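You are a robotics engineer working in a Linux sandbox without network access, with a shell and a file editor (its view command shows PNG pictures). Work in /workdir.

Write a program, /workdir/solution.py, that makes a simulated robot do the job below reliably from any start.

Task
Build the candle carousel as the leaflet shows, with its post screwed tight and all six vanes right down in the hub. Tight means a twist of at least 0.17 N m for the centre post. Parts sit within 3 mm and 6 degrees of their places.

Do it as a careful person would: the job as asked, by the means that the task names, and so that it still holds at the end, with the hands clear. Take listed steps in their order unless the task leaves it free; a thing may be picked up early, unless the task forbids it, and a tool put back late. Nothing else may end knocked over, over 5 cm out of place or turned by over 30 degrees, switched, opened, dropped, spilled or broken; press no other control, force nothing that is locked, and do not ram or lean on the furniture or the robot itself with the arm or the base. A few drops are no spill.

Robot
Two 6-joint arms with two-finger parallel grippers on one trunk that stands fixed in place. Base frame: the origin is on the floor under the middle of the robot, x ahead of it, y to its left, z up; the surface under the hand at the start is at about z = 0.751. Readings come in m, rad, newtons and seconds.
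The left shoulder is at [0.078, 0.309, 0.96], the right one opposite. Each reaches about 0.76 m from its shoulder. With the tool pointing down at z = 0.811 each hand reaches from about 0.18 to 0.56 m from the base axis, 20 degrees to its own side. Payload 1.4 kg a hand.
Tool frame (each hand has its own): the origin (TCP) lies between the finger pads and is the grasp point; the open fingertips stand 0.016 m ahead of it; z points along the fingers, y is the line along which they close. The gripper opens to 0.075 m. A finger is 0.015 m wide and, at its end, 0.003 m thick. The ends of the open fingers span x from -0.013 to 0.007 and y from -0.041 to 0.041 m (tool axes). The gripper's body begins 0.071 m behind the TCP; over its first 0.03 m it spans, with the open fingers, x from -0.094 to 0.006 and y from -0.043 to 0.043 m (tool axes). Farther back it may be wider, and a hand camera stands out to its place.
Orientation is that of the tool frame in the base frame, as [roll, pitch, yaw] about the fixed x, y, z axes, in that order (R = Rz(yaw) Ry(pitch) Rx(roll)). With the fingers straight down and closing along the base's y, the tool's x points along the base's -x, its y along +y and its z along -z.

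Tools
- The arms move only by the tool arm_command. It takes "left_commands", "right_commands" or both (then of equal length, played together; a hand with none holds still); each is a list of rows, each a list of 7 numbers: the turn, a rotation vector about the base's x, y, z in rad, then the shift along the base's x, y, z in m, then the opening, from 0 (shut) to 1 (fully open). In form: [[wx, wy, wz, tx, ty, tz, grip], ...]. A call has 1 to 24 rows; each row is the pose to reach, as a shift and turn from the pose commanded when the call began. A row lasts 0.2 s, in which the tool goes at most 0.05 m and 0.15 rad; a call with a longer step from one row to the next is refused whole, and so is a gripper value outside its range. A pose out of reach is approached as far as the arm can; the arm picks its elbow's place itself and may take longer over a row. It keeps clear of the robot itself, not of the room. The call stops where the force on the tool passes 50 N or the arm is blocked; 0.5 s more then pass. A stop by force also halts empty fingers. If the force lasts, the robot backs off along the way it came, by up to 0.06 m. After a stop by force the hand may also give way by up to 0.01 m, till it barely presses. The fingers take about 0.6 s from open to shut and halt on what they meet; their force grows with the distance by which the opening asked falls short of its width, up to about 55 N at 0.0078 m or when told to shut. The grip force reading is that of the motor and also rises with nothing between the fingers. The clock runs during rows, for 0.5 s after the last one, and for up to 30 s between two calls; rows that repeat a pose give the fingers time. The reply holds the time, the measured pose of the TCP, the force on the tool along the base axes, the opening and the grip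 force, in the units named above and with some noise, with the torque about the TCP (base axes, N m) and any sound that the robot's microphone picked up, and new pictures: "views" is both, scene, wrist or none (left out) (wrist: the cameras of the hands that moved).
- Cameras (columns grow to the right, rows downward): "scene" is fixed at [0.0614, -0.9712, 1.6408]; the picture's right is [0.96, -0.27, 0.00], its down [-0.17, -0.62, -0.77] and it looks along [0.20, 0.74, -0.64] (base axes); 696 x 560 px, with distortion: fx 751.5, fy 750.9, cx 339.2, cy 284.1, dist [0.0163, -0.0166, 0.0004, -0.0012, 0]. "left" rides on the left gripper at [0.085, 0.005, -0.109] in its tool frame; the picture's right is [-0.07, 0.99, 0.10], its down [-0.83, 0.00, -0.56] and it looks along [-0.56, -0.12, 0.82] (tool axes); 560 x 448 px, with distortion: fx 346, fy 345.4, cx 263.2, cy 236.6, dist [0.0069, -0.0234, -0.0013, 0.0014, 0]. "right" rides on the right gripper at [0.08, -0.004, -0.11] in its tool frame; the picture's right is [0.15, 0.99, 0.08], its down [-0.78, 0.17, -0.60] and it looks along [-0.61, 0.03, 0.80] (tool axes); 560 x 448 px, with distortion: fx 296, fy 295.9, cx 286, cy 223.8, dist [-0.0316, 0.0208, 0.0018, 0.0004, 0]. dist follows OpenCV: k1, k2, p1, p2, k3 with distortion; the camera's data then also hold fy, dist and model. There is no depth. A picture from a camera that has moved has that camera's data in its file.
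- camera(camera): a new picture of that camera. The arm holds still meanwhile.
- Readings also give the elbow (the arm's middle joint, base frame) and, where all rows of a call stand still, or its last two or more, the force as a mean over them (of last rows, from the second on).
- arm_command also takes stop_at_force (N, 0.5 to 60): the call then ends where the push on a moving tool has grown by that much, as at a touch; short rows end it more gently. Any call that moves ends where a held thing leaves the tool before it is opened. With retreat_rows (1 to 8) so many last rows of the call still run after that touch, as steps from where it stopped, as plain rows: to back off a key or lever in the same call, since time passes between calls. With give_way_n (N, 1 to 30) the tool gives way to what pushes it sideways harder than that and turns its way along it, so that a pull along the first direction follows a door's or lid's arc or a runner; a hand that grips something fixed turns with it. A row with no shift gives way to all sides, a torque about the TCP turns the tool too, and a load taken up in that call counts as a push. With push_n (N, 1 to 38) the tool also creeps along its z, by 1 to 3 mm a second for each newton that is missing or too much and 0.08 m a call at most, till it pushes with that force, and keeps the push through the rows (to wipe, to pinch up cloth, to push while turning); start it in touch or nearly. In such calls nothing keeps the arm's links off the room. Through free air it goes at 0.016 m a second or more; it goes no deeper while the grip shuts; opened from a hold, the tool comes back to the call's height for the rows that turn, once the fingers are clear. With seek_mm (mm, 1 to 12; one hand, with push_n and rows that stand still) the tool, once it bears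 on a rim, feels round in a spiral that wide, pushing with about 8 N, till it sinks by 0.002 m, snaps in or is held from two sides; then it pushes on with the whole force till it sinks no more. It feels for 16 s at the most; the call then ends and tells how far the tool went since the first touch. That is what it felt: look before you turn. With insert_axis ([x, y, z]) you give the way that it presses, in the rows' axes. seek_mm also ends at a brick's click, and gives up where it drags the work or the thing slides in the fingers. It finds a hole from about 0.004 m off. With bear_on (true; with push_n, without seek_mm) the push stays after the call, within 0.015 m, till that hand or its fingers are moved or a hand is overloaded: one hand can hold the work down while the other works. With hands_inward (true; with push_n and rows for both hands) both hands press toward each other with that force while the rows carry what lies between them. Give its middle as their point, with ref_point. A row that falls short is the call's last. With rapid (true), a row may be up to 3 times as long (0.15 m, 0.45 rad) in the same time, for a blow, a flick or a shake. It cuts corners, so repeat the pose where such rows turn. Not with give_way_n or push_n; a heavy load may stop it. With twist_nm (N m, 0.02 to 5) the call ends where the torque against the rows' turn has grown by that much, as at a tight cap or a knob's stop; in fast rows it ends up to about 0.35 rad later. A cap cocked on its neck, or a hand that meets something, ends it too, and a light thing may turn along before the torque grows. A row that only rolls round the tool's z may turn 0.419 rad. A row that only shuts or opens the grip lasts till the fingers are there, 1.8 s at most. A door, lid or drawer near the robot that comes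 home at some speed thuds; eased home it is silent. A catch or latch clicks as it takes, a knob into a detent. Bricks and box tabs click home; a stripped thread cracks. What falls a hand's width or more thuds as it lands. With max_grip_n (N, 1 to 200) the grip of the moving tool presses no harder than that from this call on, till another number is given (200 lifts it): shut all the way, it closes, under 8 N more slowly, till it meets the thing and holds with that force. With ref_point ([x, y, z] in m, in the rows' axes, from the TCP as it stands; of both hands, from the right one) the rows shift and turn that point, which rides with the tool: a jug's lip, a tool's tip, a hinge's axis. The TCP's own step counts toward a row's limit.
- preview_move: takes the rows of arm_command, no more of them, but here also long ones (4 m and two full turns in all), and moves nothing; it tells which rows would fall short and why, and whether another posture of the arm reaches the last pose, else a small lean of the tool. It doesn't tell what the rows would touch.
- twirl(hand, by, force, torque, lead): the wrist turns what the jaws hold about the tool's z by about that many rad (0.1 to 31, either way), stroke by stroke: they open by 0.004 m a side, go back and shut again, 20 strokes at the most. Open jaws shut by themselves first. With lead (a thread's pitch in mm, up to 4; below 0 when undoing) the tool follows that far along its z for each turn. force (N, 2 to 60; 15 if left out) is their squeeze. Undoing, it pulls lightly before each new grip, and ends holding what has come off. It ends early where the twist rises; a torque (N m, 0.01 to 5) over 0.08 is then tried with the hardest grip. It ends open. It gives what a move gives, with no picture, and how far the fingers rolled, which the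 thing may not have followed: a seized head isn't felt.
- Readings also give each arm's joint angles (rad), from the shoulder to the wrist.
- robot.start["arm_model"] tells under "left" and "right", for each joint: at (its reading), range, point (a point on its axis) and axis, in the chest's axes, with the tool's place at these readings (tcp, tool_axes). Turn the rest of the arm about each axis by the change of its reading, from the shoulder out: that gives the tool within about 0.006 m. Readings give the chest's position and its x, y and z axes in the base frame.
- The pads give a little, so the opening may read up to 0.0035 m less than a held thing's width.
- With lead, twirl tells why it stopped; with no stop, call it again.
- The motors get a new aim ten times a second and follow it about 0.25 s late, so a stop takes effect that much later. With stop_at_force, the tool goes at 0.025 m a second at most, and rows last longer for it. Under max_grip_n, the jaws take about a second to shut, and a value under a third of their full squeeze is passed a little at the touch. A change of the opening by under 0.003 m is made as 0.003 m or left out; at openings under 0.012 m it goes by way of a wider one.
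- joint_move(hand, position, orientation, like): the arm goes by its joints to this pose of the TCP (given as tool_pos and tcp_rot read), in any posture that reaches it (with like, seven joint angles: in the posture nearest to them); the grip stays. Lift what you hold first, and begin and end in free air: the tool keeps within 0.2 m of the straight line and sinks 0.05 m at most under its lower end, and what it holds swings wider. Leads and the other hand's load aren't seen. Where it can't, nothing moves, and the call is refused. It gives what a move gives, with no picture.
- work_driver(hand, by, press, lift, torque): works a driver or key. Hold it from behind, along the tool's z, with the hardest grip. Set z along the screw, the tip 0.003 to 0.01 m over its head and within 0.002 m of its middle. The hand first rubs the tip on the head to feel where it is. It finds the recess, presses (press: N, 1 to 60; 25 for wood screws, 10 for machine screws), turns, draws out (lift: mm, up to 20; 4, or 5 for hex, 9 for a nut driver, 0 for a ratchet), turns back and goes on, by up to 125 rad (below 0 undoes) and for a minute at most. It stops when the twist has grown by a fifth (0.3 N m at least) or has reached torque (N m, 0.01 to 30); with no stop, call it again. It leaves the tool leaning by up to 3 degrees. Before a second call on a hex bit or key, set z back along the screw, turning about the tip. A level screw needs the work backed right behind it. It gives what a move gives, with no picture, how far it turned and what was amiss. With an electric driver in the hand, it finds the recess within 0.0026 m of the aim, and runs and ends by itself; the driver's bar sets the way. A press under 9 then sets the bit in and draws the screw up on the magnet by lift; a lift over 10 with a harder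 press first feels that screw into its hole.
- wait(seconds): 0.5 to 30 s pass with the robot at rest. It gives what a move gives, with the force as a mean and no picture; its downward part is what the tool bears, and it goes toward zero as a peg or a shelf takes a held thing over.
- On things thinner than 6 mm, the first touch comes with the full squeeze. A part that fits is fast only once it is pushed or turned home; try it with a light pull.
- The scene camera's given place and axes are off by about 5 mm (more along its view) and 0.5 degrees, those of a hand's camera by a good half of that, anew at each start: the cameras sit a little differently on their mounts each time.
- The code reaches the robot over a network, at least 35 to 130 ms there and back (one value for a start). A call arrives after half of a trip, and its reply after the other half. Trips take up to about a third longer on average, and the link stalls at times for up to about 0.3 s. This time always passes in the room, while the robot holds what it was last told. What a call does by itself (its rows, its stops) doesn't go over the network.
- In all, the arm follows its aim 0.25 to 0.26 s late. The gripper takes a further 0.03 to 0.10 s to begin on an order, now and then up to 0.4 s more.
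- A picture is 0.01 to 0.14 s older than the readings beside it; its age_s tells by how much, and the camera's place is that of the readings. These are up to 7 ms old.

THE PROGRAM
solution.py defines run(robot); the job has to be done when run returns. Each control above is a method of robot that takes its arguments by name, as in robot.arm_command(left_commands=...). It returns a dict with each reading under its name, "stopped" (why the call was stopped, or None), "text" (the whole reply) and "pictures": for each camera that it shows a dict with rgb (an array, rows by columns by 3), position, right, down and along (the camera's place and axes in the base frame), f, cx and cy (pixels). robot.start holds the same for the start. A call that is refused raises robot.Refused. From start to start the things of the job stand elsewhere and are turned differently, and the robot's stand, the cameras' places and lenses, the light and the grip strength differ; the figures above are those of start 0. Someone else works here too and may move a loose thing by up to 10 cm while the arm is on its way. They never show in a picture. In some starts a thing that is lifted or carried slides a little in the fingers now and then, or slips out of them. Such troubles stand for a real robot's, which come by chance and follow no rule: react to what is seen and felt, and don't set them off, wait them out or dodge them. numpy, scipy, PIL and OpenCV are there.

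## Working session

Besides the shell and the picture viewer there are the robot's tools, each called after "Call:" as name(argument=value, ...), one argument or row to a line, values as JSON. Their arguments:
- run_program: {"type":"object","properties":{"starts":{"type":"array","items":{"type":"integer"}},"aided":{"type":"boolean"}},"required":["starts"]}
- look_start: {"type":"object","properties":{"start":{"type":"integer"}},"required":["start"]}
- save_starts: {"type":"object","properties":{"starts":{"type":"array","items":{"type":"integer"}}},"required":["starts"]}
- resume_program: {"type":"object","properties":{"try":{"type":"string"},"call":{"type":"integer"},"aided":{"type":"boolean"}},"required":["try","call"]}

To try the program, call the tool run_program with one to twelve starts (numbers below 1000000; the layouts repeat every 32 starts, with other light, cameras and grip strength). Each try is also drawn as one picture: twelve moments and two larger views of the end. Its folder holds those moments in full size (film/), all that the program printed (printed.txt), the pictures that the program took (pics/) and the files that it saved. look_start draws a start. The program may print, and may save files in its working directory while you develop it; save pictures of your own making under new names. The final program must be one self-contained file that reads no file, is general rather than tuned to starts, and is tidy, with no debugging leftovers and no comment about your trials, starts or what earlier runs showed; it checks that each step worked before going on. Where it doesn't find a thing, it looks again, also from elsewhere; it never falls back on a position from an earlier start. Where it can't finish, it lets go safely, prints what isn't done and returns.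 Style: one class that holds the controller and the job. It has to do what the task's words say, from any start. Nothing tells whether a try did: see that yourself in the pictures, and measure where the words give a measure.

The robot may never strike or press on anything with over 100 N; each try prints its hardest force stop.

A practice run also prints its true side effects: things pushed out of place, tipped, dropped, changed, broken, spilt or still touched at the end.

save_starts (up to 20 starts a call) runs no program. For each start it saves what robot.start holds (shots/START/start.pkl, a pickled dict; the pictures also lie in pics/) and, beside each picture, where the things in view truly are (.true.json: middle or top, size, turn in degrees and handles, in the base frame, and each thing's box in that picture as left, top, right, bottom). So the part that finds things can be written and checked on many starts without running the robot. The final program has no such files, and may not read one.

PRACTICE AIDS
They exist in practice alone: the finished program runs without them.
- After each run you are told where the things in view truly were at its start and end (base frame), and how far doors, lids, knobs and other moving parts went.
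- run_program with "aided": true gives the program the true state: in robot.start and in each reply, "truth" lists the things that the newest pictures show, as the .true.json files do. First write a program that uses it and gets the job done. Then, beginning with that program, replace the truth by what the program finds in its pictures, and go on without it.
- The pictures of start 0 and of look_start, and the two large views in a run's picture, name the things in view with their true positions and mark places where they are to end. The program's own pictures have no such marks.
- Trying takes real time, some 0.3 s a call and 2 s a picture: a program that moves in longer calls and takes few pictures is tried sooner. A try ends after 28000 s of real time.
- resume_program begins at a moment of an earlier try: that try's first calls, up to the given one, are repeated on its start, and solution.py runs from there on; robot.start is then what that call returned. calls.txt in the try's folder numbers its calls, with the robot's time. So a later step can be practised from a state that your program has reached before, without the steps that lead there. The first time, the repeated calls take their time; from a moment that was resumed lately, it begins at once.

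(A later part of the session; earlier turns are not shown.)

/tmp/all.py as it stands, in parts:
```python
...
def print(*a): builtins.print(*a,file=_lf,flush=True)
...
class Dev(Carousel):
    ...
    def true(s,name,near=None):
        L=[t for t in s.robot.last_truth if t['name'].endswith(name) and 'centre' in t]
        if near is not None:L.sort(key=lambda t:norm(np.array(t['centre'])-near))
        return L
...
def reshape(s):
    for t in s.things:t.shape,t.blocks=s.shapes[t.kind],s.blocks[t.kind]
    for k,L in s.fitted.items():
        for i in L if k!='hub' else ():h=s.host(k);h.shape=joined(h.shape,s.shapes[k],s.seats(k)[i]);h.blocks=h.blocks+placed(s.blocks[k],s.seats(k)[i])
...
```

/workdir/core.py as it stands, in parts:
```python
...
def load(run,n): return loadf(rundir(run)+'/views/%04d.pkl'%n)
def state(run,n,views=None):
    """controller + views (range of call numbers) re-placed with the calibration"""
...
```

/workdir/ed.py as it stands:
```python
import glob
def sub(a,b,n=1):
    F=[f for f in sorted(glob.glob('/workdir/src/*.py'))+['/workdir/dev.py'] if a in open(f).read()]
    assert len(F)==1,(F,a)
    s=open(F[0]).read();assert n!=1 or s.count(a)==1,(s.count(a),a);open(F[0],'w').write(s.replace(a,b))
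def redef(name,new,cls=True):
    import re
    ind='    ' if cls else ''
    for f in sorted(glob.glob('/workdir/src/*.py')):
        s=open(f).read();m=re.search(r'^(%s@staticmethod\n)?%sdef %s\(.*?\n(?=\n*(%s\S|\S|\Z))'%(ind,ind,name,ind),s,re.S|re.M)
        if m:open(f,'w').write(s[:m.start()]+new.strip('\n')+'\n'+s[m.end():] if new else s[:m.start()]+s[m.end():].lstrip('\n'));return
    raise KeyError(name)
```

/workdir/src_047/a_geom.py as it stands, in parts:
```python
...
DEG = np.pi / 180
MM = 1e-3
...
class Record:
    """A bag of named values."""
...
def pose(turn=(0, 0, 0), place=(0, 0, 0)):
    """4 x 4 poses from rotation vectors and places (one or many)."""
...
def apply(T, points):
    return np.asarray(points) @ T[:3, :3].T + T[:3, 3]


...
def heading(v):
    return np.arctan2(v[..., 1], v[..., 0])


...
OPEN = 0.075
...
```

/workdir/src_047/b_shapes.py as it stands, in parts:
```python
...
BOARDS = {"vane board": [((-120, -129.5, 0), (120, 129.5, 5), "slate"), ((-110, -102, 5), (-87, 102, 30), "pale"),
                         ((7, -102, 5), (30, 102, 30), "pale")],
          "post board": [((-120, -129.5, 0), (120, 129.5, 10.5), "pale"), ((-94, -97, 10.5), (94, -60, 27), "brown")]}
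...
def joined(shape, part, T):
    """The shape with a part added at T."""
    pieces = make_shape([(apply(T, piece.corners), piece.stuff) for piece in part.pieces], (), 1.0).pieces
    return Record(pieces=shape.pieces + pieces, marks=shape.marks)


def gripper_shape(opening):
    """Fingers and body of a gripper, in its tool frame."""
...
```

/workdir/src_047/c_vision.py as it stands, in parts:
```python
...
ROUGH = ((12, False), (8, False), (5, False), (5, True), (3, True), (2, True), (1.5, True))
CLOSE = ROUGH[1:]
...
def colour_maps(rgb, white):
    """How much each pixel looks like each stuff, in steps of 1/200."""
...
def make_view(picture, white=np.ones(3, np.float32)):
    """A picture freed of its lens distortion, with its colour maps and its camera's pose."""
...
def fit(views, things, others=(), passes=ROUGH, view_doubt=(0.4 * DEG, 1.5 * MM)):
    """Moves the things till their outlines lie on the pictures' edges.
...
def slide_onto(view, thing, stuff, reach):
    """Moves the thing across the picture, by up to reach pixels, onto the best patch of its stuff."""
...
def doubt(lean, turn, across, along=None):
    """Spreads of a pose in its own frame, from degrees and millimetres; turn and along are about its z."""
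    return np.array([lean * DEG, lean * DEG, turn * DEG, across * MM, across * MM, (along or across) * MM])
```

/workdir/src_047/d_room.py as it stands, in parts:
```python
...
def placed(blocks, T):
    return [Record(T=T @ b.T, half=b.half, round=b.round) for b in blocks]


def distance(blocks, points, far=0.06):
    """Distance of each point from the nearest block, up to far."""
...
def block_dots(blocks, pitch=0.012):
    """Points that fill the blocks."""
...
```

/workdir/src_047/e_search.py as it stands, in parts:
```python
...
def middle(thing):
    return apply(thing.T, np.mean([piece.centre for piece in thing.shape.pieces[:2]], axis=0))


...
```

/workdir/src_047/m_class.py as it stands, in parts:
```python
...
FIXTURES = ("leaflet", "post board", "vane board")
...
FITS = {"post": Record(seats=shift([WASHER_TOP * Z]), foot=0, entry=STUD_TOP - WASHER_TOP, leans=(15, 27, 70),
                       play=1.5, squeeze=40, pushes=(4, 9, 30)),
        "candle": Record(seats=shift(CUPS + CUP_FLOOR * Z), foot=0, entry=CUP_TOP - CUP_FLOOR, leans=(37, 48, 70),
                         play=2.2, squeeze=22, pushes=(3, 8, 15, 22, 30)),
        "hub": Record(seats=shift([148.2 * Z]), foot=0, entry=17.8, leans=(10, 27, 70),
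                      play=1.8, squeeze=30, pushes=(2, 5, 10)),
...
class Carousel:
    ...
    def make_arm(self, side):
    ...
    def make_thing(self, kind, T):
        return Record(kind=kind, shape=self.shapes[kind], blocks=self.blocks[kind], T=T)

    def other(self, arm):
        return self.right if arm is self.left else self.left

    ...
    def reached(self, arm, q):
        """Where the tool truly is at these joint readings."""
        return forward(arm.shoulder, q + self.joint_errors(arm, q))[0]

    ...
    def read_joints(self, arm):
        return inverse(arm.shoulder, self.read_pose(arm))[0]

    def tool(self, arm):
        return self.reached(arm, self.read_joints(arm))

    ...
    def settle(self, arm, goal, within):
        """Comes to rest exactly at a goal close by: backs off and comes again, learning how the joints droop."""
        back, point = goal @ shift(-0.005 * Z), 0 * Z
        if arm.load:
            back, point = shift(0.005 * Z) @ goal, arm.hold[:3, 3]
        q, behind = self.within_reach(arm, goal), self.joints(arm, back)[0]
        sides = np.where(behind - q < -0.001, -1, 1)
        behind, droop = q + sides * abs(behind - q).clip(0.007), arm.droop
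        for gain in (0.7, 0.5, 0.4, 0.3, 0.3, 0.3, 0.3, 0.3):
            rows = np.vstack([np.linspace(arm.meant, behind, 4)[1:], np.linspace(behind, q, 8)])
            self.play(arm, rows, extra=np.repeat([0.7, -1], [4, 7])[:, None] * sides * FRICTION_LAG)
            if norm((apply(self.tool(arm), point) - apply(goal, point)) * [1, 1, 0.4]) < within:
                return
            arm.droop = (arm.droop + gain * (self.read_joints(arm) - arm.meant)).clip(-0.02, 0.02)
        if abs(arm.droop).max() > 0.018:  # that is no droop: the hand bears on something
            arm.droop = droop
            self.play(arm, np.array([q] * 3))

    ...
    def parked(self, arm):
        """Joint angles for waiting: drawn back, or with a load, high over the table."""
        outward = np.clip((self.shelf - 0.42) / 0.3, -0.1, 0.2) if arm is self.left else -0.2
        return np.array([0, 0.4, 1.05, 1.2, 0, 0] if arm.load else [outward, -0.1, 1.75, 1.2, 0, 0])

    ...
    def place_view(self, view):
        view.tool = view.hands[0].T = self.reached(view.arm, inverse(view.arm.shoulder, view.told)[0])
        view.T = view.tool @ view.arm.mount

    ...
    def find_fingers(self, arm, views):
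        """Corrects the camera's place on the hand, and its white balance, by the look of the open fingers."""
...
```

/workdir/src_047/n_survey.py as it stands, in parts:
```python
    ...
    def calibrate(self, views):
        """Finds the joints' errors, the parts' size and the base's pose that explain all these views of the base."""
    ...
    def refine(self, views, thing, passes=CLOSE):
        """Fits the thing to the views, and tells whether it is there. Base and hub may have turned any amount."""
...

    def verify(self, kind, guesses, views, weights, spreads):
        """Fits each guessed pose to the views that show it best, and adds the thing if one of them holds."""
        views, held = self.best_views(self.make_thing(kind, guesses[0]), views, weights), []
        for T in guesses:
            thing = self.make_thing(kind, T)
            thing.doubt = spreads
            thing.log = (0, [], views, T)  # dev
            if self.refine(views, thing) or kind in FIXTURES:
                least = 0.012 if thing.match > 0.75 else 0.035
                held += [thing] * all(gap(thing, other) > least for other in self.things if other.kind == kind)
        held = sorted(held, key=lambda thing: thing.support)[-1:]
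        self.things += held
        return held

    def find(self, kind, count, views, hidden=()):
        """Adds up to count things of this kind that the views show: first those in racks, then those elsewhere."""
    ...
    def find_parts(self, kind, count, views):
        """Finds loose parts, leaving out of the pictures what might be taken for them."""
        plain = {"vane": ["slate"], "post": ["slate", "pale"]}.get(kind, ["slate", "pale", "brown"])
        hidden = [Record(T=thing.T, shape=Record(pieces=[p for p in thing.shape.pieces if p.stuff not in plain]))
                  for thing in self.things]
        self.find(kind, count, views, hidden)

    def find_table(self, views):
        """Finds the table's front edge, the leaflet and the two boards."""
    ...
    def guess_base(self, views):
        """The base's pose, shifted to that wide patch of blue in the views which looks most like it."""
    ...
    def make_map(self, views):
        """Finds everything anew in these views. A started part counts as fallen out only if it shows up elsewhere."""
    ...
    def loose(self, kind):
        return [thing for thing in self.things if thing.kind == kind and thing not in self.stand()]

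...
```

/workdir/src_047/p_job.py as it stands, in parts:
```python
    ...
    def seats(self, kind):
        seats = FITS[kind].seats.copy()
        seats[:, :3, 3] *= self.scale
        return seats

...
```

View /workdir/runs/047_start6715/film.png

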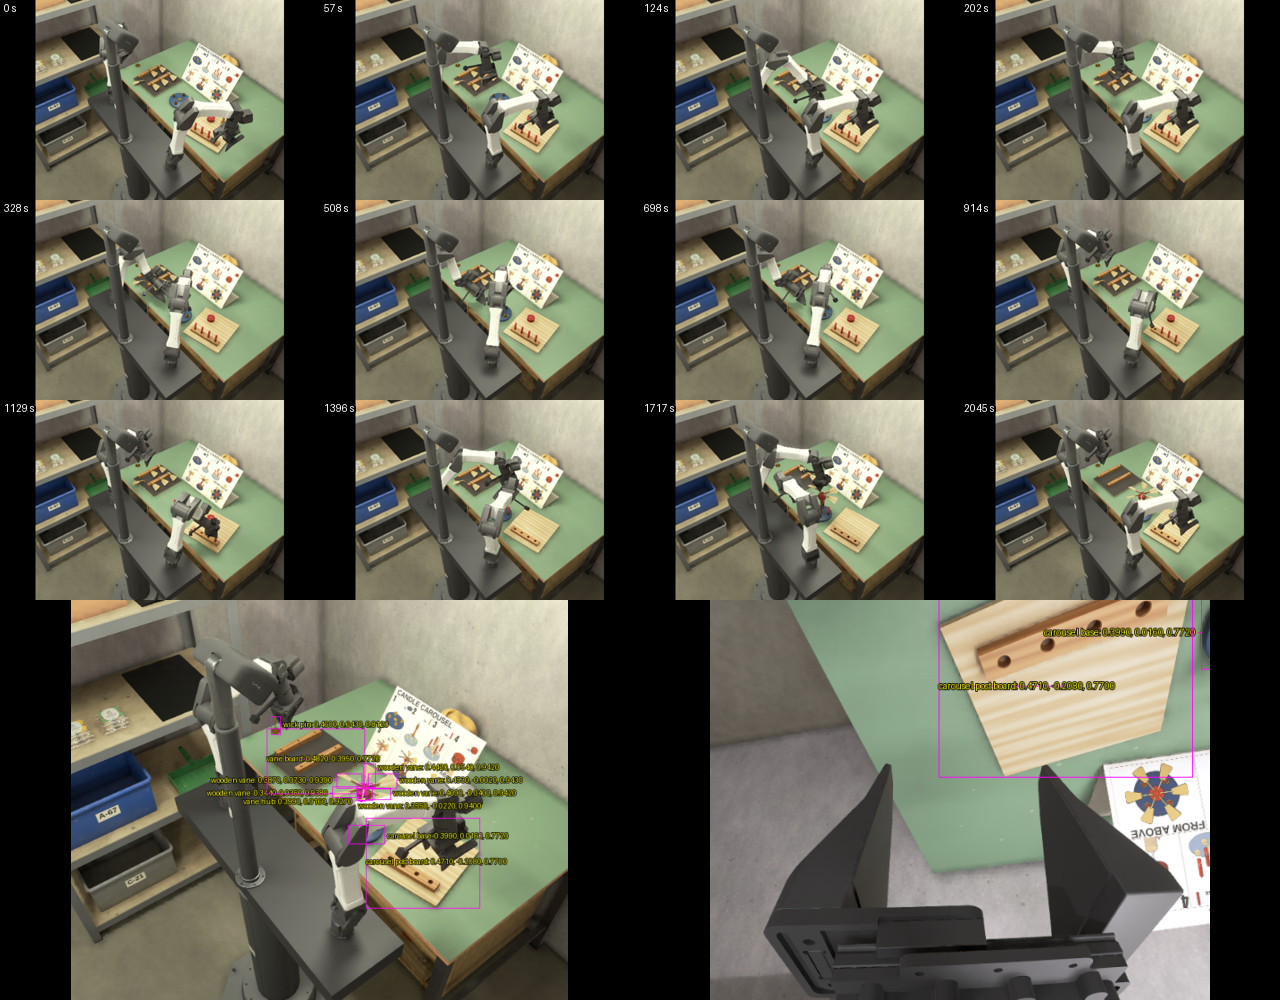

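```bash
cd /workdir && cat > t3.py <<'E'
import numpy as np,cv2,glob,os,json
def P(s):return sorted(glob.glob('runs/047_start%d/pics/*.png'%s),key=lambda f:int(os.path.basename(f).split('_')[0]))
def tile(f,t,sz=(350,280)):
    im=cv2.resize(cv2.imread(f),sz,interpolation=cv2.INTER_AREA);cv2.putText(im,t,(2,14),0,0.5,(0,255,255),1);return im
I=[tile(f,'%d %s'%(s,os.path.basename(f))) for s in(6402,6608,6715) for f in P(s)[-2:]]
F=[f for f in P(6402) if 128<=int(os.path.basename(f).split('_')[0])<=148]
I+=[tile(f,os.path.basename(f)) for f in F][:6]
for f in F:print(os.path.basename(f),np.round(json.load(open(f[:-3]+'json'))['position'],3))
I+=[I[0]*0]*(-len(I)%4)
cv2.imwrite('v/a.png',np.vstack([np.hstack(I[i:i+4]) for i in range(0,len(I),4)]))
E
python3 t3.py; sed -n '100,150p' runs/047_start6402/calls.txt | awk '{printf "%s:%s:%s ", $1,$2,substr($4,1,3)}'
```

```text
128_left.png [0.262 0.212 1.095]
130_left.png [0.367 0.188 1.069]
132_left.png [0.494 0.258 1.105]
135_left.png [0.372 0.325 1.066]
137_left.png [0.441 0.342 1.095]
139_left.png [0.362 0.294 1.084]
142_right.png [ 0.255 -0.424  1.111]
145_right.png [ 0.354 -0.28   1.092]
147_right.png [ 0.252 -0.208  1.11 ]
100:195.4:arm 101:195.4:cam 102:199.1:arm 103:199.2:cam 104:201.6:arm 105:201.7:cam 106:203.4:arm 107:203.4:cam 108:206.3:arm 109:206.3:cam 110:210.2:arm 111:210.3:cam 112:213.2:arm 113:213.2:cam 114:215.1:arm 115:215.2:cam 116:218.6:arm 117:220.0:arm 118:220.1:cam 119:224.3:arm 120:224.4:cam 121:227.3:arm 122:227.3:cam 123:229.0:arm 124:229.0:cam 125:232.1:arm 126:232.2:cam 127:235.8:arm 128:235.9:cam 129:239.2:arm 130:239.2:cam 131:240.9:arm 132:240.9:cam 133:244.4:arm 134:259.6:arm 135:259.7:cam 136:261.8:arm 137:261.9:cam 138:263.4:arm 139:266.2:arm 140:268.9:arm 141:271.7:arm 142:274.6:arm 143:276.7:wai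 144:277.4:joi 145:280.6:arm 146:283.0:arm 147:284.8:arm 148:284.9:cam 149:288.7:arm 150:288.8:cam 
```

View /workdir/v/a.png

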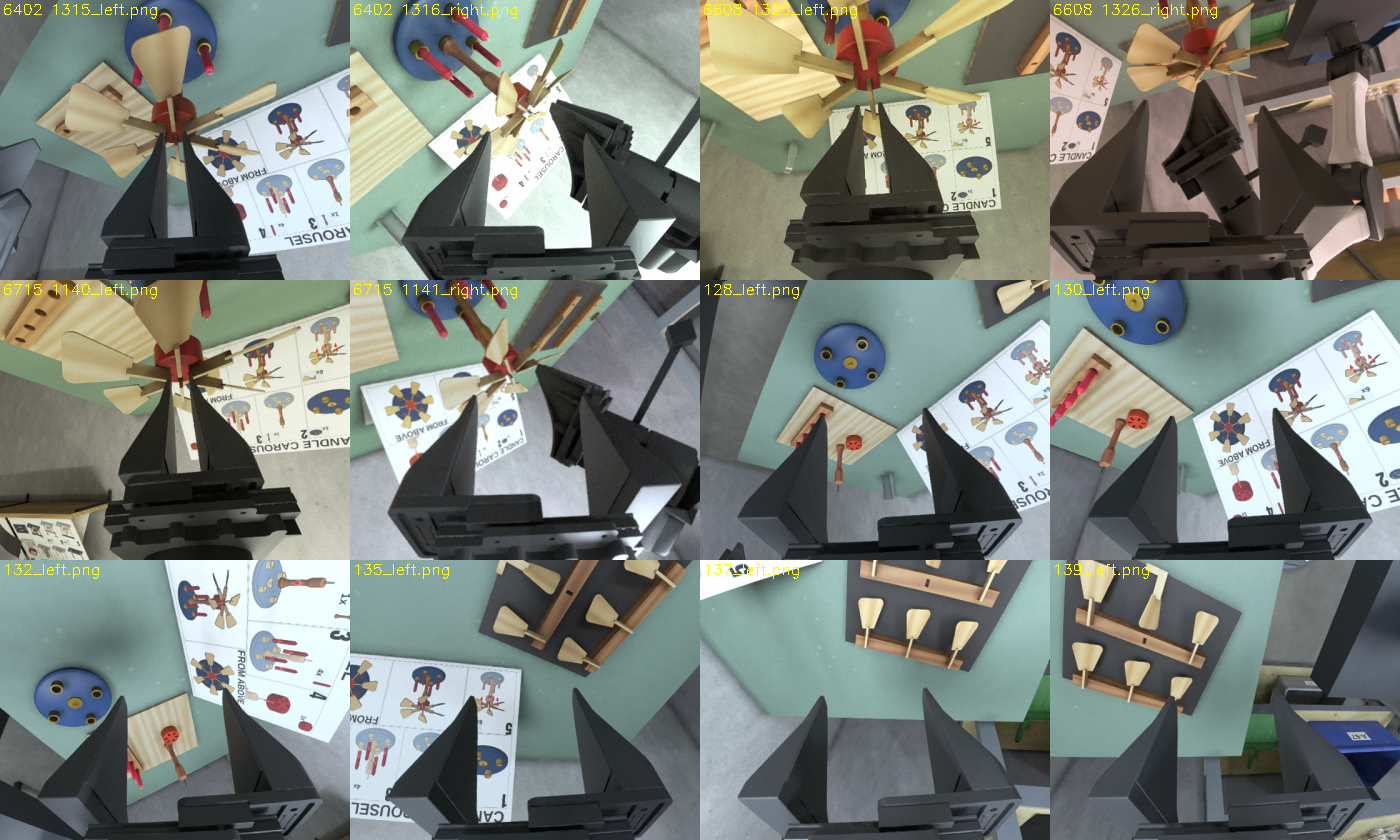

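```bash
cd /workdir && cat > t3.py <<'E'
import numpy as np,cv2,glob,os,json
def P(s):return sorted(glob.glob('runs/047_start%d/pics/*.png'%s),key=lambda f:int(os.path.basename(f).split('_')[0]))
def tile(f,t,sz=(450,360)):
    im=cv2.resize(cv2.imread(f),sz,interpolation=cv2.INTER_AREA);cv2.putText(im,t,(2,14),0,0.5,(0,255,255),1);return im
C=[int(l.split()[0]) for l in open('runs/047_start6402/calls.txt') if 'camera' in l];F=P(6402);print(len(C),len(F),[os.path.basename(f) for f in F[:6]])
M=dict(zip(C[::-1],F[::-1]))
I=[]
for c in (135,137,148):
    f=M[c];j=json.load(open(f[:-3]+'json'));print(c,f,np.round(j['position'],3),np.round(j['along'],2));I.append(tile(f,str(c)))
cv2.imwrite('v/a.png',np.hstack(I))
E
python3 t3.py
```

```text
468 471 ['000_scene.png', '000_left.png', '000_right.png', '003_right.png', '006_right.png', '008_right.png']
135 runs/047_start6402/pics/162_left.png [0.312 0.418 0.913] [ 0.66 -0.03 -0.75]
137 runs/047_start6402/pics/164_left.png [0.313 0.424 0.887] [ 0.66 -0.05 -0.75]
148 runs/047_start6402/pics/176_left.png [0.249 0.408 1.105] [ 0.52  0.37 -0.77]
```

View /workdir/v/a.png

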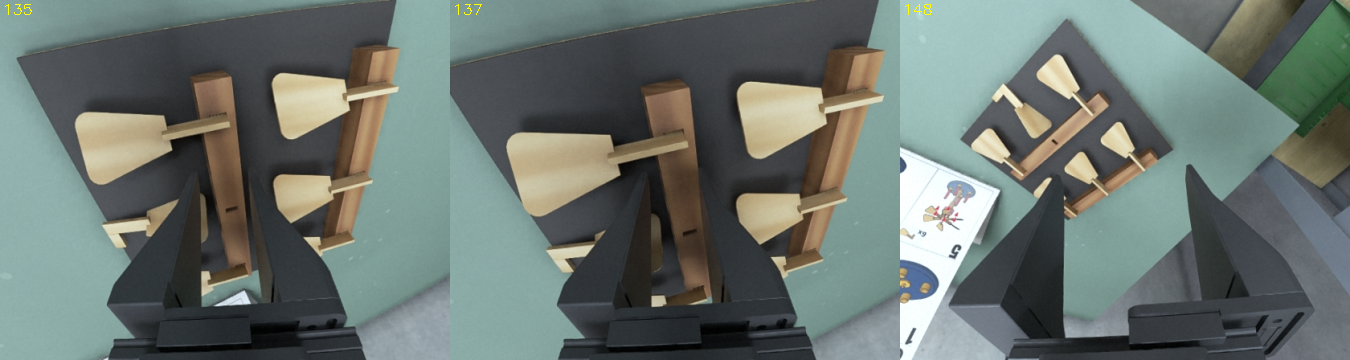

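```bash
cd /workdir && export OMP_NUM_THREADS=1; grep -n -A9 "^BOARDS" src/b_shapes.py; grep -n -A8 "^LIES\|^RACKS" src/*.py | cut -d- -f3- | cut -c1-150| head -24; cat > un.py <<'E'
# rebuild the first maps from an un-aided run's pictures
from core import *
import json
def pics(D):
    R=[]
    for f in sorted(glob.glob(D+'/pics/*.png'),key=lambda f:int(os.path.basename(f).split('_')[0]))[:75]:
        j=json.load(open(f[:-3]+'json'));j['rgb']=cv2.imread(f)[...,::-1].copy();j.setdefault('f',j.get('fx'));R.append((f[:-4].split('_')[-1],j))
    return R
def rebuild(D,like):
    s=state(like,0)[0];reshape(s);P=pics(D);V=[]
    st=pickle.load(open('shots/%s/start.pkl'%D.split('start')[1],'rb'));s.robot=Record(start=st);s.reply=st
    s.left,s.right=s.arms=[s.make_arm(x) for x in('left','right')]
    def mk(lo,hi):
        R=[]
        for k,(side,j) in list(enumerate(P[3:]))[lo:hi]:
            a=getattr(s,side);o=s.other(a);v=make_view(j,a.white);v.arm,v.told,v.opening,v.n=a,v.T@inv(a.told_mount),OPEN,k
            v.hands=[Record(shape=gripper_shape(OPEN)),Record(shape=gripper_shape(OPEN),T=s.reached(o,s.parked(o)))];s.place_view(v);R.append(v)
        return R
    S=[]
    for k,a in((0,s.right),(13,s.left)):
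        t=mk(k,k+8);s.find_fingers(a,t);V+=t;s.base.T=s.guess_base(t);S+=mk(k+8,k+13)
    s.calibrate(S);[s.place_view(v) for v in V];s.make_map(V+S)
    return s,mk,V+S
E
cat > t3.py <<'E'
from un import *
s,mk,V0=rebuild('runs/047_start6402','046_start5025')
show=lambda:print([(t.kind,middle(t).round(3).tolist(),round(t.match,2),round(t.fill,2),round(t.support)) for t in s.things if t.kind in('post','hub')])
show();C=mk(29,43);s.base.T=s.guess_base(C);s.calibrate(C);V=mk(43,59);print([v.arm.side[0] for v in C+V])
f=s.verify
def g(kind,*a):
    r=f(kind,*a)
    if kind=='post':print(' try',a[0][0][:3,3].round(3),[(middle(t).round(3).tolist(),round(t.match,2),round(t.fill,2),round(t.support)) for t in r])
    return r
s.verify=g;s.make_map(V);show();print(s.table)
E
ls shots/6402 2>/dev/null
```

```text
11:BOARDS = {"vane board": [((-120, -129.5, 0), (120, 129.5, 5), "slate"), ((-110, -102, 5), (-87, 102, 30), "pale"),
12-                         ((7, -102, 5), (30, 102, 30), "pale")],
13-          "post board": [((-120, -129.5, 0), (120, 129.5, 10.5), "pale"), ((-94, -97, 10.5), (94, -60, 27), "brown")]}
14-LEAFLET_SHEET = pose(54.4 * DEG * X, -0.0965 * Y)
15-
16-
17-def ring(radius, z, centre=(0, 0), count=32):
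18-    a = np.arange(count) * 2 * np.pi / count
19-    return np.c_[centre[0] + radius * np.cos(a), centre[1] + radius * np.sin(a), np.full(count, z)]
20-
78, 0, 78], [30 - SLOT_DEPTH + TAB_DEPTH]),
         ("post board", "candle"): grid([-69, -23, 23, 69], [-78.5], [14])}
src/e_search.py:8:LIES = {"post": [(0, 0), (91, 0)], "candle": [(0, 0), (90, 0)], "hub": [(0, 0), (90, 0), (180, 0)],
        "vane": [(-30, 14), (-90, -12), (138, 0), (100, -10), (-30, -5), (-90, -30), (-90, 8)]}


def lie_poses(kind):
    """The ways in which a thing may stand or lie."""
    return [pose(pitch * DEG * Y) @ pose(roll * DEG * X) for roll, pitch in LIES.get(kind, [(0, 0)])]
```

Call:
save_starts(
  starts=[6402],
)

```text
shots/6402: start.pkl, pics/000_scene.true.json, pics/000_right.true.json, pics/000_left.true.json
```

```bash
cd /workdir && export OMP_NUM_THREADS=1; python3 t3.py 2>&1 | tail -20 | sed 's/np.float..//g' | cut -c1-260
```

```text
[('post', [0.509, -0.189, 0.761], 0.91, 0.99, 282), ('hub', [0.523, -0.138, 0.76], 0.98, 0.98, 298)]
['l', 'l', 'l', 'l', 'l', 'l', 'l', 'r', 'r', 'r', 'r', 'r', 'r', 'r', 'l', 'l', 'l', 'l', 'l', 'l', 'l', 'l', 'r', 'r', 'r', 'r', 'r', 'r', 'r', 'r']
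 try [0.335 0.448 0.769] [([0.348, 0.445, 0.763], 0.92, 1.0, 33)]
[('post', [0.348, 0.445, 0.763], 0.92, 1.0, 33), ('hub', [0.522, -0.141, 0.76], 0.94, 0.98, 367)]
0.7410247496283418
```

```bash
cd /workdir && cat > solution.py <<'E'
def run(robot):
    s = robot.start
    print({k: s[k] for k in s if k.startswith("left_") and "joint" not in k and "elbow" not in k})
    raise SystemExit
E
```

```text
(no output)
```

Call:
resume_program(
  try="047_start6402",
  call=139,
)

```text
start 6402: the program ran to its end; ended at 266 s after 0 calls; force stops 0; side effects: carousel board a is still touched; picture: runs/049_start6402/film.png
truly, at the start (base frame, m): carousel base middle [0.472, 0.139, 0.756], turned 142.0 degrees; thin red candle middle [0.391, -0.097, 0.792], turned -115.0 degrees; thin red candle middle [0.39, -0.143, 0.792], turned 149.0 degrees; thin red candle middle [0.389, -0.189, 0.792], turned -179.0 degrees; thin red candle middle [0.388, -0.235, 0.792], turned -38.0 degrees; vane hub middle [0.52, -0.156, 0.763], turned -79.0 degrees; wooden vane middle [0.406, 0.501, 0.77], turned -109.0 degrees; wooden vane middle [0.48, 0.475, 0.77], turned -109.0 degrees; wooden vane middle [0.554, 0.449, 0.77], turned -109.0 degrees; wooden vane middle [0.367, 0.389, 0.77], turned -109.0 degrees; wooden vane middle [0.44, 0.338, 0.761], turned 72.0 degrees; wooden vane middle [0.516, 0.338, 0.77], turned -109.0 degrees; centre post middle [0.504, -0.207, 0.824], turned -90.0 degrees; vane board middle [0.46, 0.417, 0.756], turned -109.0 degrees; carousel post board middle [0.468, -0.168, 0.754], turned -91.0 degrees
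truly, at the end (base frame, m): carousel base middle [0.373, 0.055, 0.756], turned 142.0 degrees; thin red candle middle [0.391, -0.097, 0.792], turned -115.0 degrees; thin red candle middle [0.39, -0.143, 0.792], turned 149.0 degrees; thin red candle middle [0.389, -0.189, 0.792], turned -179.0 degrees; thin red candle middle [0.388, -0.235, 0.792], turned -38.0 degrees; vane hub middle [0.52, -0.156, 0.763], turned -79.0 degrees; wooden vane middle [0.406, 0.501, 0.77], turned -109.0 degrees; wooden vane middle [0.48, 0.475, 0.77], turned -109.0 degrees; wooden vane middle [0.554, 0.45, 0.77], turned -109.0 degrees; wooden vane middle [0.367, 0.389, 0.77], turned -109.0 degrees; wooden vane middle [0.44, 0.338, 0.761], turned 72.0 degrees; wooden vane middle [0.516, 0.338, 0.77], turned -109.0 degrees; centre post middle [0.504, -0.207, 0.824], turned -90.0 degrees; vane board middle [0.46, 0.417, 0.756], turned -109.0 degrees; carousel post board middle [0.468, -0.168, 0.754], turned -91.0 degrees; carousel leaflet middle [0.715, 0.137, 0.873], turned -90.0 degrees
{'left_tool_pos': [0.4019, 0.4153, 0.7831], 'left_tcp_rot': [2.868, 0.028, 2.787], 'left_ft_force': [-2.6, -4.1, 11.4], 'left_ft_torque': [0.11, -0.07, 0.0], 'left_width': 0.0297, 'left_grasp_force': 0.0}
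```

```bash
cd /workdir && cp sol_047.py solution.py
```

```text
(no output)
```

Call:
save_starts(
  starts=[6436,6470,6504,6538,6573,6608,6643,6679,6715],
)

```text
shots/6436: start.pkl, pics/000_scene.true.json, pics/000_right.true.json, pics/000_left.true.json
shots/6470: start.pkl, pics/000_scene.true.json, pics/000_right.true.json, pics/000_left.true.json
shots/6504: start.pkl, pics/000_scene.true.json, pics/000_right.true.json, pics/000_left.true.json
shots/6538: start.pkl, pics/000_scene.true.json, pics/000_right.true.json, pics/000_left.true.json
shots/6573: start.pkl, pics/000_scene.true.json, pics/000_right.true.json, pics/000_left.true.json
shots/6608: start.pkl, pics/000_scene.true.json, pics/000_right.true.json, pics/000_left.true.json
shots/6643: start.pkl, pics/000_scene.true.json, pics/000_right.true.json, pics/000_left.true.json
shots/6679: start.pkl, pics/000_scene.true.json, pics/000_right.true.json, pics/000_left.true.json
shots/6715: start.pkl, pics/000_scene.true.json, pics/000_right.true.json, pics/000_left.true.json
```

```bash
cd /workdir && export OMP_NUM_THREADS=1; python3 - <<'E'
import re,glob,numpy as np
A=[]
for f in glob.glob('runs/04[2456]_*/out.txt'):
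    for l in open(f):
        m=re.search(r' grasp .*lag\((.*?)\) F\((.*?)\)',l)
        if m:A.append([np.linalg.norm([float(x) for x in m[k].split()]) for k in(1,2)])
A=np.array(A);print(len(A),'F pct',np.percentile(A[:,1],[50,90,99,100]).round(1));print(A[A[:,1]>7].round(1).tolist())
E
cat > t2.py <<'E'
from ed import *
sub('''            if norm((apply(self.tool(arm), point) - apply(goal, point)) * [1, 1, 0.4]) < within:
                return
            arm.droop = (arm.droop + gain * (self.read_joints(arm) - arm.meant)).clip(-0.02, 0.02)
        if abs(arm.droop).max() > 0.018:  # that is no droop: the hand bears on something
''','''            miss = apply(self.tool(arm), point) - apply(goal, point)
            if norm(miss * [1, 1, 0.4]) < within:
                return
            pressed = norm(miss) > 4 * MM and norm(self.reply[arm.side + "_ft_force"]) > 14
            if pressed:
                break
            arm.droop = (arm.droop + gain * (self.read_joints(arm) - arm.meant)).clip(-0.02, 0.02)
        if pressed or abs(arm.droop).max() > 0.018:  # that is no droop: the hand bears on something
''')
sub('''    def verify(self, kind, guesses, views, weights, spreads):
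''','''    def buried(self, thing):
        """Whether much of the thing would lie deep inside a board, so that it can only be a piece of that board."""
        blocks = [b for board in self.things if board.kind in BOARDS for b in placed(board.blocks, board.T)]
        return np.mean(distance(blocks, apply(thing.T, block_dots(thing.blocks, 0.004))) < -3.5 * MM) > 0.3

    def verify(self, kind, guesses, views, weights, spreads):
''')
sub('''            if self.refine(views, thing) or kind in FIXTURES:
''','''            if self.refine(views, thing) and not self.buried(thing) or kind in FIXTURES:
''')
E
python3 t2.py; cat > t3.py <<'E'
from un import *
for S in sys.argv[1:]:
  try:
    s,mk,V0=rebuild('runs/047_start'+S,'046_start5025')
    def bur(t):
        B=[b for board in s.things if board.kind in BOARDS for b in placed(board.blocks, board.T)]
        return round(float(np.mean(distance(B, apply(t.T, block_dots(t.blocks, 0.004))) < -3.5 * MM)),2)
    def show():
        p=s.loose('post')
        print(S,len(s.things),'post',[(middle(t).round(2).tolist(),round(float(t.match),2),round(t.support)) for t in p],{k:(max([bur(t) for t in s.loose(k)],default=0),min([round(t.support) for t in s.loose(k)],default=0)) for k in FITS})
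    show()
    P=[x for x,_ in pics('runs/047_start'+S)[3:]];k=''.join(x[0] for x in P).find('l'*7+'r'*7+'l'*8,26)
    C=mk(k,k+14);s.base.T=s.guess_base(C);s.calibrate(C);V=mk(k+14,k+30)
    f=s.buried
    def g(t):
        r=f(t)
        if r or t.kind=='post':print('   ',t.kind,middle(t).round(2),'buried',bur(t),round(t.support))
        return r
    s.buried=g;s.make_map(V);show()
  except Exception as e:print(S,repr(e))
E
(python3 t3.py 6402 6436 6470 6504 6538 > /tmp/a.txt 2>&1 & python3 t3.py 6573 6608 6643 6679 6715 > /tmp/b.txt 2>&1; wait); cut -c1-200 /tmp/a.txt /tmp/b.txt
```

```text
643 F pct [1.  2.  3.6 7.3]
[[6.9, 7.3]]
6402 16 post [([0.51, -0.19, 0.76], 0.91, 282)] {'post': (0.0, 282), 'candle': (0.15, 55), 'hub': (0.0, 298), 'vane': (0.06, 209)}
    post [0.35 0.45 0.76] buried 0.47 33
    post [0.44 0.42 0.76] buried 0.53 31
    post [ 0.51 -0.19  0.76] buried 0.0 276
6402 16 post [([0.51, -0.19, 0.76], 0.92, 276)] {'post': (0.0, 276), 'candle': (0.1, 69), 'hub': (0.0, 375), 'vane': (0.06, 214)}
6436 16 post [([0.57, -0.19, 0.76], 0.95, 270)] {'post': (0.0, 270), 'candle': (0.14, 68), 'hub': (0.0, 244), 'vane': (0.08, 204)}
    post [ 0.57 -0.19  0.76] buried 0.0 298
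6436 16 post [([0.57, -0.19, 0.76], 0.96, 298)] {'post': (0.0, 298), 'candle': (0.14, 65), 'hub': (0.0, 223), 'vane': (0.08, 171)}
6470 16 post [([0.53, -0.34, 0.77], 0.94, 323)] {'post': (0.0, 323), 'candle': (0.14, 79), 'hub': (0.0, 491), 'vane': (0.08, 287)}
    post [ 0.52 -0.34  0.77] buried 0.0 370
6470 16 post [([0.52, -0.34, 0.77], 0.96, 370)] {'post': (0.0, 370), 'candle': (0.14, 74), 'hub': (0.0, 465), 'vane': (0.08, 160)}
6504 16 post [([0.65, -0.21, 0.76], 0.96, 317)] {'post': (0.0, 317), 'candle': (0.14, 83), 'hub': (0.0, 203), 'vane': (0.08, 165)}
    post [ 0.65 -0.21  0.77] buried 0.0 292
6504 16 post [([0.65, -0.21, 0.77], 0.96, 292)] {'post': (0.0, 292), 'candle': (0.14, 87), 'hub': (0.12, 204), 'vane': (0.08, 213)}
6538 16 post [([0.49, -0.38, 0.77], 0.96, 350)] {'post': (0.0, 350), 'candle': (0.14, 37), 'hub': (0.0, 549), 'vane': (0.08, 293)}
    post [ 0.5  -0.38  0.77] buried 0.0 269
6538 16 post [([0.5, -0.38, 0.77], 0.96, 269)] {'post': (0.0, 269), 'candle': (0.14, 55), 'hub': (0.0, 548), 'vane': (0.08, 256)}
6573 16 post [([0.52, -0.26, 0.78], 0.97, 399)] {'post': (0.0, 399), 'candle': (0.14, 35), 'hub': (0.0, 467), 'vane': (0.07, 173)}
    post [ 0.52 -0.26  0.78] buried 0.0 393
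6573 16 post [([0.52, -0.26, 0.78], 0.96, 393)] {'post': (0.0, 393), 'candle': (0.14, 84), 'hub': (0.0, 482), 'vane': (0.08, 147)}
6608 16 post [([0.54, -0.18, 0.78], 0.96, 431)] {'post': (0.0, 431), 'candle': (0.14, 38), 'hub': (0.0, 426), 'vane': (0.1, 110)}
    post [ 0.54 -0.17  0.78] buried 0.0 352
6608 16 post [([0.54, -0.17, 0.78], 0.97, 352)] {'post': (0.0, 352), 'candle': (0.14, 102), 'hub': (0.0, 388), 'vane': (0.08, 35)}
6643 16 post [([0.64, -0.43, 0.77], 0.97, 307)] {'post': (0.0, 307), 'candle': (0.14, 96), 'hub': (0.0, 346), 'vane': (0.08, 235)}
    post [0.51 0.19 0.77] buried 0.54 16
    post [ 0.64 -0.43  0.77] buried 0.0 297
6643 16 post [([0.64, -0.43, 0.77], 0.97, 297)] {'post': (0.0, 297), 'candle': (0.14, 99), 'hub': (0.0, 207), 'vane': (0.08, 225)}
6679 16 post [([0.59, -0.42, 0.78], 0.97, 298)] {'post': (0.0, 298), 'candle': (0.14, 66), 'hub': (0.0, 417), 'vane': (0.08, 214)}
    post [ 0.59 -0.42  0.78] buried 0.0 397
6679 16 post [([0.59, -0.42, 0.78], 0.96, 397)] {'post': (0.0, 397), 'candle': (0.11, 49), 'hub': (0.0, 409), 'vane': (0.08, 190)}
6715 16 post [([0.57, -0.22, 0.77], 0.96, 327)] {'post': (0.04, 327), 'candle': (0.14, 67), 'hub': (0.12, 377), 'vane': (0.09, 204)}
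    post [ 0.57 -0.22  0.78] buried 0.0 310
6715 16 post [([0.57, -0.22, 0.78], 0.96, 310)] {'post': (0.0, 310), 'candle': (0.14, 74), 'hub': (0.0, 428), 'vane': (0.09, 247)}
```

```bash
cd /workdir && export OMP_NUM_THREADS=1; cat > t2.py <<'E'
from ed import *
sub('''< -3.5 * MM) > 0.3
''','''< -3.5 * MM) > 0.35
''')
sub('''                  for thing in self.things]
        self.find(kind, count, views, hidden)
''','''                  for thing in self.things]
        rails = [Record(T=board.T, shape=Record(pieces=board.shape.pieces[1:])) for board in self.loose("vane board")]
        self.find(kind, count, views, hidden + rails)
''')
E
python3 t2.py; cat > t3.py <<'E'
from un import *
F=sorted(glob.glob('runs/047_start6679/pics/*.png'),key=lambda f:int(os.path.basename(f).split('_')[0]))
print([l.split()[0] for l in open('runs/047_start6679/calls.txt') if 'wait' in l])
I=[]
for f in [F[k] for k in(-1,-2,-17,-19,-21,-23)]:
    im=cv2.imread(f);m=cv2.GaussianBlur(colour_maps(im[...,::-1],np.ones(3,np.float32))['ruddy'].astype(np.float32),(0,0),14);y,x=np.unravel_index(m.argmax(),m.shape)
    t=cv2.resize(cv2.getRectSubPix(im,(130,130),(float(x),float(y+10))),(400,400),interpolation=cv2.INTER_CUBIC);t=(255*(t/255)**.7).astype(np.uint8);cv2.putText(t,os.path.basename(f),(2,14),0,0.5,(0,255,255),1);I.append(t)
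cv2.imwrite('v/a.png',np.vstack([np.hstack(I[:3]),np.hstack(I[3:])]))
E
python3 t3.py; python3 - <<'E'
import re,glob,numpy as np
A=[]
for f in glob.glob('/workdir/runs/04[2456]_*/out.txt'):
    L=open(f).read().split('\n')
    for a,b in zip(L,L[1:]):
        m=re.search(r'meas vane h(\S+) \((.*?)\) \((.*?)\)',a)
        if m and('CHECKPOINT install' in b or 'built' in b):A.append([float(m[1]),float(m[3].split()[1])])
A=np.array(A);print(len(A));q=[0,1,5,25,50,75,95,99,100]
print('h',np.percentile(A[:,0],q).round(1));print('pitch',np.percentile(A[:,1],q).round(1));print('mid',np.percentile(A[:,0]-.75*A[:,1],q).round(1))
E
```

```text
['977', '1403', '1467']
173
h [-2.4 -2.2 -1.5 -0.6 -0.4 -0.1  0.4  1.3  1.5]
pitch [-2.7 -2.6 -1.3 -0.5 -0.1  0.3  1.   2.   2.1]
mid [-2.4 -2.  -1.5 -0.7 -0.4  0.1  0.9  1.7  2.4]
```

View /workdir/v/a.png

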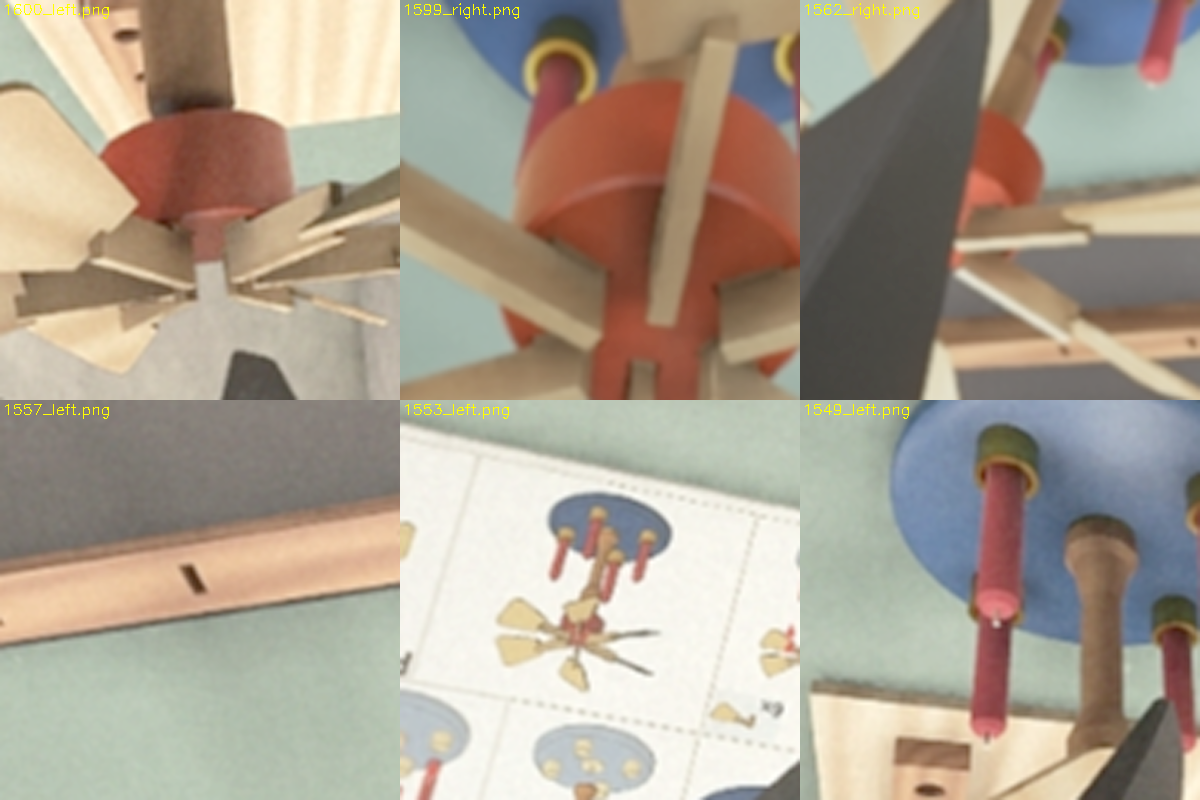

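```bash
cd /workdir && export OMP_NUM_THREADS=1; sed -n '/^def fit(/,/^    """/p' src/c_vision.py; grep -n "^ROUGH\|^FINE\|^CLOSE" src/*.py | cut -c1-160; cat > chk.py <<'E'
# per-vane seat errors from the last two pictures:  RUN S:x,y,z,yaw ...
from un import *
for a in sys.argv[2:]:
    S,h=a.split(':');h=[float(x) for x in h.split(',')];D='runs/%s_start%s'%(sys.argv[1],S)
    s,mk,V0=rebuild(D,'046_start5025');k=''.join(x[0] for x,_ in pics(D)[3:]).find('l'*7+'r'*7+'l'*8,26)
    C=mk(k,k+14);s.base.T=s.guess_base(C);s.calibrate(C)
    V=[]
    for f in sorted(glob.glob(D+'/pics/*.png'),key=lambda f:int(os.path.basename(f).split('_')[0]))[-2:]:
        j=json.load(open(f[:-3]+'json'));j['rgb']=cv2.imread(f)[...,::-1].copy();j.setdefault('f',j.get('fx'));arm=getattr(s,f[:-4].split('_')[-1])
        v=make_view(j,arm.white);v.arm,v.told=arm,v.T@inv(arm.told_mount);v.hands=[Record(shape=gripper_shape(OPEN if V else .0135))];s.place_view(v);V.append(v)
    V[0].hands.append(V[1].hands[0]);V[1].hands.append(V[0].hands[0])
    hub=s.make_thing('hub',None)
    for T in s.seats('vane'):hub.shape=joined(hub.shape,s.shapes['vane'],T)
    s.things=[];s.fitted['vane']=[];Ts=[]
    for v in V:
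        best=(0,)
        for dz in(0,-.008,.008):
            hub.T=pose(h[3]*DEG*Z,np.array(h[:3])-[0,0,.012+dz]);hub.doubt=doubt(4,6,10);slide_onto(v,hub,'ruddy',50);fit([v],[hub],[],ROUGH[:1]+ROUGH);best=max(best,(hub.match*hub.support,hub.T),key=lambda t:t[0])
        Ts.append(best[1])
    V[1].T=Ts[0]@inv(Ts[1])@V[1].T;V[1].hands[0].T=Ts[0]@inv(Ts[1])@V[1].hands[0].T;hub.T=Ts[0];V=fit(V,[hub],[],ROUGH,(1*DEG,4*MM))
    P=[s.make_thing('hub',hub.T)]+[s.make_thing('vane',hub.T@T) for T in s.seats('vane')]
    for p in P:p.doubt=doubt(1.5,1,.4,2)
    fit(V,P,[],CLOSE);o=[]
    for p,T in zip(P[1:],s.seats('vane')):
        d=inv(hub.T@T)@p.T;o.append('%4.0f:%4.1f/%4.1f'%(heading(p.T[:3,0])/DEG,(d[2,3]-(inv(hub.T)@P[0].T)[2,3])/MM,apply(d,.045*X)[2]/MM))
    print(S,'m%.2f'%hub.match,' '.join(o))
E
(python3 chk.py 047 6679:.44,-.117,.933,58 6470:.389,-.017,.929,-18 > /tmp/a.txt 2>&1 & python3 chk.py 047 6643:.476,-.091,.928,113 6715:.399,.016,.927,101 > /tmp/b.txt 2>&1; wait); cut -c1-200 /tmp/a.txt /tmp/b.txt | tail; python3 -c "
import json;print([t for t in json.load(open('/workdir/shots/6679/pics/000_scene.true.json')) if 'wooden vane' in str(t)][:1])" | cut -c1-500
```

```text
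def fit(views, things, others=(), passes=ROUGH, view_doubt=(0.4 * DEG, 1.5 * MM)):
    """Moves the things till their outlines lie on the pictures' edges.
src/c_vision.py:4:ROUGH = ((12, False), (8, False), (5, False), (5, True), (3, True), (2, True), (1.5, True))
src/c_vision.py:5:CLOSE = ROUGH[1:]
src/c_vision.py:6:FINE = ((3, False),) + ROUGH[4:]
  File "/workdir/chk.py", line 19, in <module>
    Ts.append(best[1])
              ~~~~^^^
IndexError: tuple index out of range
6643 m0.77  114:-0.5/-0.0  174:-0.1/ 0.6 -126:-0.4/ 0.0  -66: 0.1/ 0.2   -7:-0.7/-1.3   53:-0.7/-0.9
Traceback (most recent call last):
  File "/workdir/chk.py", line 19, in <module>
    Ts.append(best[1])
              ~~~~^^^
IndexError: tuple index out of range
[]
```

```bash
cd /workdir && export OMP_NUM_THREADS=1; sed -i 's/for dz in(0,-.008,.008):/for dz,rc in((0,0),(-.008,0),(.008,0),(0,25),(0,50)):/; s/'"'ruddy',50"'/'"'ruddy',rc"'/; s/    V\[0\].hands.append(V\[1\].hands\[0\]).*//; s/        Ts.append(best\[1\])/        print(v.arm.side,project(v,np.array([h[:3]])).round(),round(best[0]),end0) if 0 else 0;Ts.append(best[1])/; s/best=(0,)$/best=(-1,)/' chk.py; (python3 chk.py 047 6679:.44,-.117,.933,58 6470:.389,-.017,.929,-18 > /tmp/a.txt 2>&1 & python3 chk.py 047 6608:.372,.052,.936,63 6715:.399,.016,.927,101 > /tmp/b.txt 2>&1; wait); cut -c1-200 /tmp/a.txt /tmp/b.txt | tail; sed -n '/^def slide_onto/,/^def /p' src/c_vision.py | head -22
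```

```text
6679 m0.66   57:-0.7/-0.3  117:-0.5/-0.9  177: 0.4/ 2.2 -121: 0.4/ 1.9  -63:-0.6/-0.9   -1:-0.7/-0.6
6470 m0.82  -17:-0.6/-0.8   43:-0.6/-0.6  104:-0.6/-0.1  164:-0.8/-0.3 -136:-0.7/-0.1  -76:-1.6/-0.8
6608 m0.77   66:-0.5/ 0.2  125:-0.5/-0.1 -174:-0.1/-0.5 -115:-0.3/-0.7  -54:-0.6/-0.0    5:-0.2/-0.3
6715 m0.82  100:-0.2/-0.1  161:-0.4/ 0.0 -139:-0.2/ 0.1  -79:-0.6/-0.4  -20:-0.1/-0.4   41:-0.3/-0.2
def slide_onto(view, thing, stuff, reach):
    """Moves the thing across the picture, by up to reach pixels, onto the best patch of its stuff."""
    inner = silhouette(view, [thing], stuff)
    outer = cv2.dilate(inner, np.ones((11, 11), np.uint8))
    x, y, w, h = cv2.boundingRect(outer)
    if w == 0:
        return
    evidence = (likeness(view, stuff) - 0.5) * view.valid * (1 - silhouette(view, view.hands))
    evidence = np.pad(evidence.astype(np.float32), reach)[y:y + h + 2 * reach, x:x + w + 2 * reach]
    score = cv2.matchTemplate(evidence, (2.0 * inner - outer).astype(np.float32)[y:y + h, x:x + w], cv2.TM_CCORR)
    middle = np.array([x + w / 2, y + h / 2])
    old, new = rays(view, [middle, middle + cv2.minMaxLoc(score)[3] - reach])
    thing.T = about(view.T[:3, 3], np.cross(old, new)) @ thing.T


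def spin_onto(views, thing, span):
```

```bash
cd /workdir && python3 - <<'E'
import re,glob,numpy as np
A=[]
R=r'meas vane h(\S+) \((.*?)\) \((.*?)\).*F\((.*?)\) w(\S+)'
for f in glob.glob('/workdir/runs/04[2456]_*/out.txt'):
    L=open(f).read().split('\n')
    for a,b in zip(L,L[1:]):
        m,n=re.search(R,a),re.search(R,b)
        if m and n and float(m[5])<5<float(n[5]) and float(m[1])<2:A.append([float(m[1]),float(m[3].split()[1]),float(m[4].split()[2]),float(n[1]),float(n[3].split()[1])])
A=np.array(A);mid=A[:,3]-.75*A[:,4]
def row(t,k):print(t,k.sum(),'h after %.1f+-%.1f max %.1f'%(A[k,3].mean(),A[k,3].std(),A[k,3].max()),'pitch %.1f+-%.1f'%(A[k,4].mean(),A[k,4].std()),'mid %.1f max %.1f'%(mid[k].mean(),mid[k].max())) if k.any() else 0
for lo,hi in((-9,-.6),(-.6,-.3),(-.3,0),(0,.3),(.3,2)):row('h %.1f..%.1f'%(lo,hi),(A[:,0]>=lo)&(A[:,0]<hi))
for lo,hi in((0,11),(11,18),(18,25),(25,31),(31,50)):row('F %d..%d'%(lo,hi),(A[:,2]>=lo)&(A[:,2]<hi))
print(A[mid>1.1].tolist())
E
```

```text
h -9.0..-0.6 41 h after -0.8+-0.7 max 0.5 pitch -0.2+-0.9 mid -0.7 max 1.1
h -0.6..-0.3 48 h after -0.5+-0.6 max 2.4 pitch -0.1+-0.9 mid -0.4 max 1.2
h -0.3..0.0 50 h after -0.3+-0.4 max 0.7 pitch -0.2+-0.8 mid -0.1 max 2.5
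h 0.0..0.3 27 h after -0.1+-0.3 max 0.5 pitch 0.1+-0.7 mid -0.2 max 0.6
h 0.3..2.0 10 h after 0.8+-0.7 max 1.8 pitch 0.4+-0.7 mid 0.5 max 1.6
F 0..11 42 h after -0.5+-0.5 max 0.7 pitch -0.6+-0.9 mid 0.0 max 2.5
F 11..18 54 h after -0.5+-0.6 max 0.5 pitch -0.1+-0.8 mid -0.5 max 0.6
F 18..25 58 h after -0.4+-0.6 max 1.8 pitch 0.1+-0.6 mid -0.5 max 0.5
F 25..31 16 h after -0.0+-0.8 max 2.4 pitch 0.5+-0.7 mid -0.4 max 0.6
F 31..50 6 h after 0.9+-0.6 max 1.5 pitch 0.6+-0.7 mid 0.5 max 1.6
[[-1.1, -1.2, 8.0, 0.3, -1.1], [-0.3, -2.2, 7.0, 0.5, -2.6], [-0.3, -2.1, 10.0, -0.1, -2.7], [-0.5, -1.7, 7.0, -0.2, -1.8], [1.3, -0.3, 40.0, 1.3, -0.4]]
```

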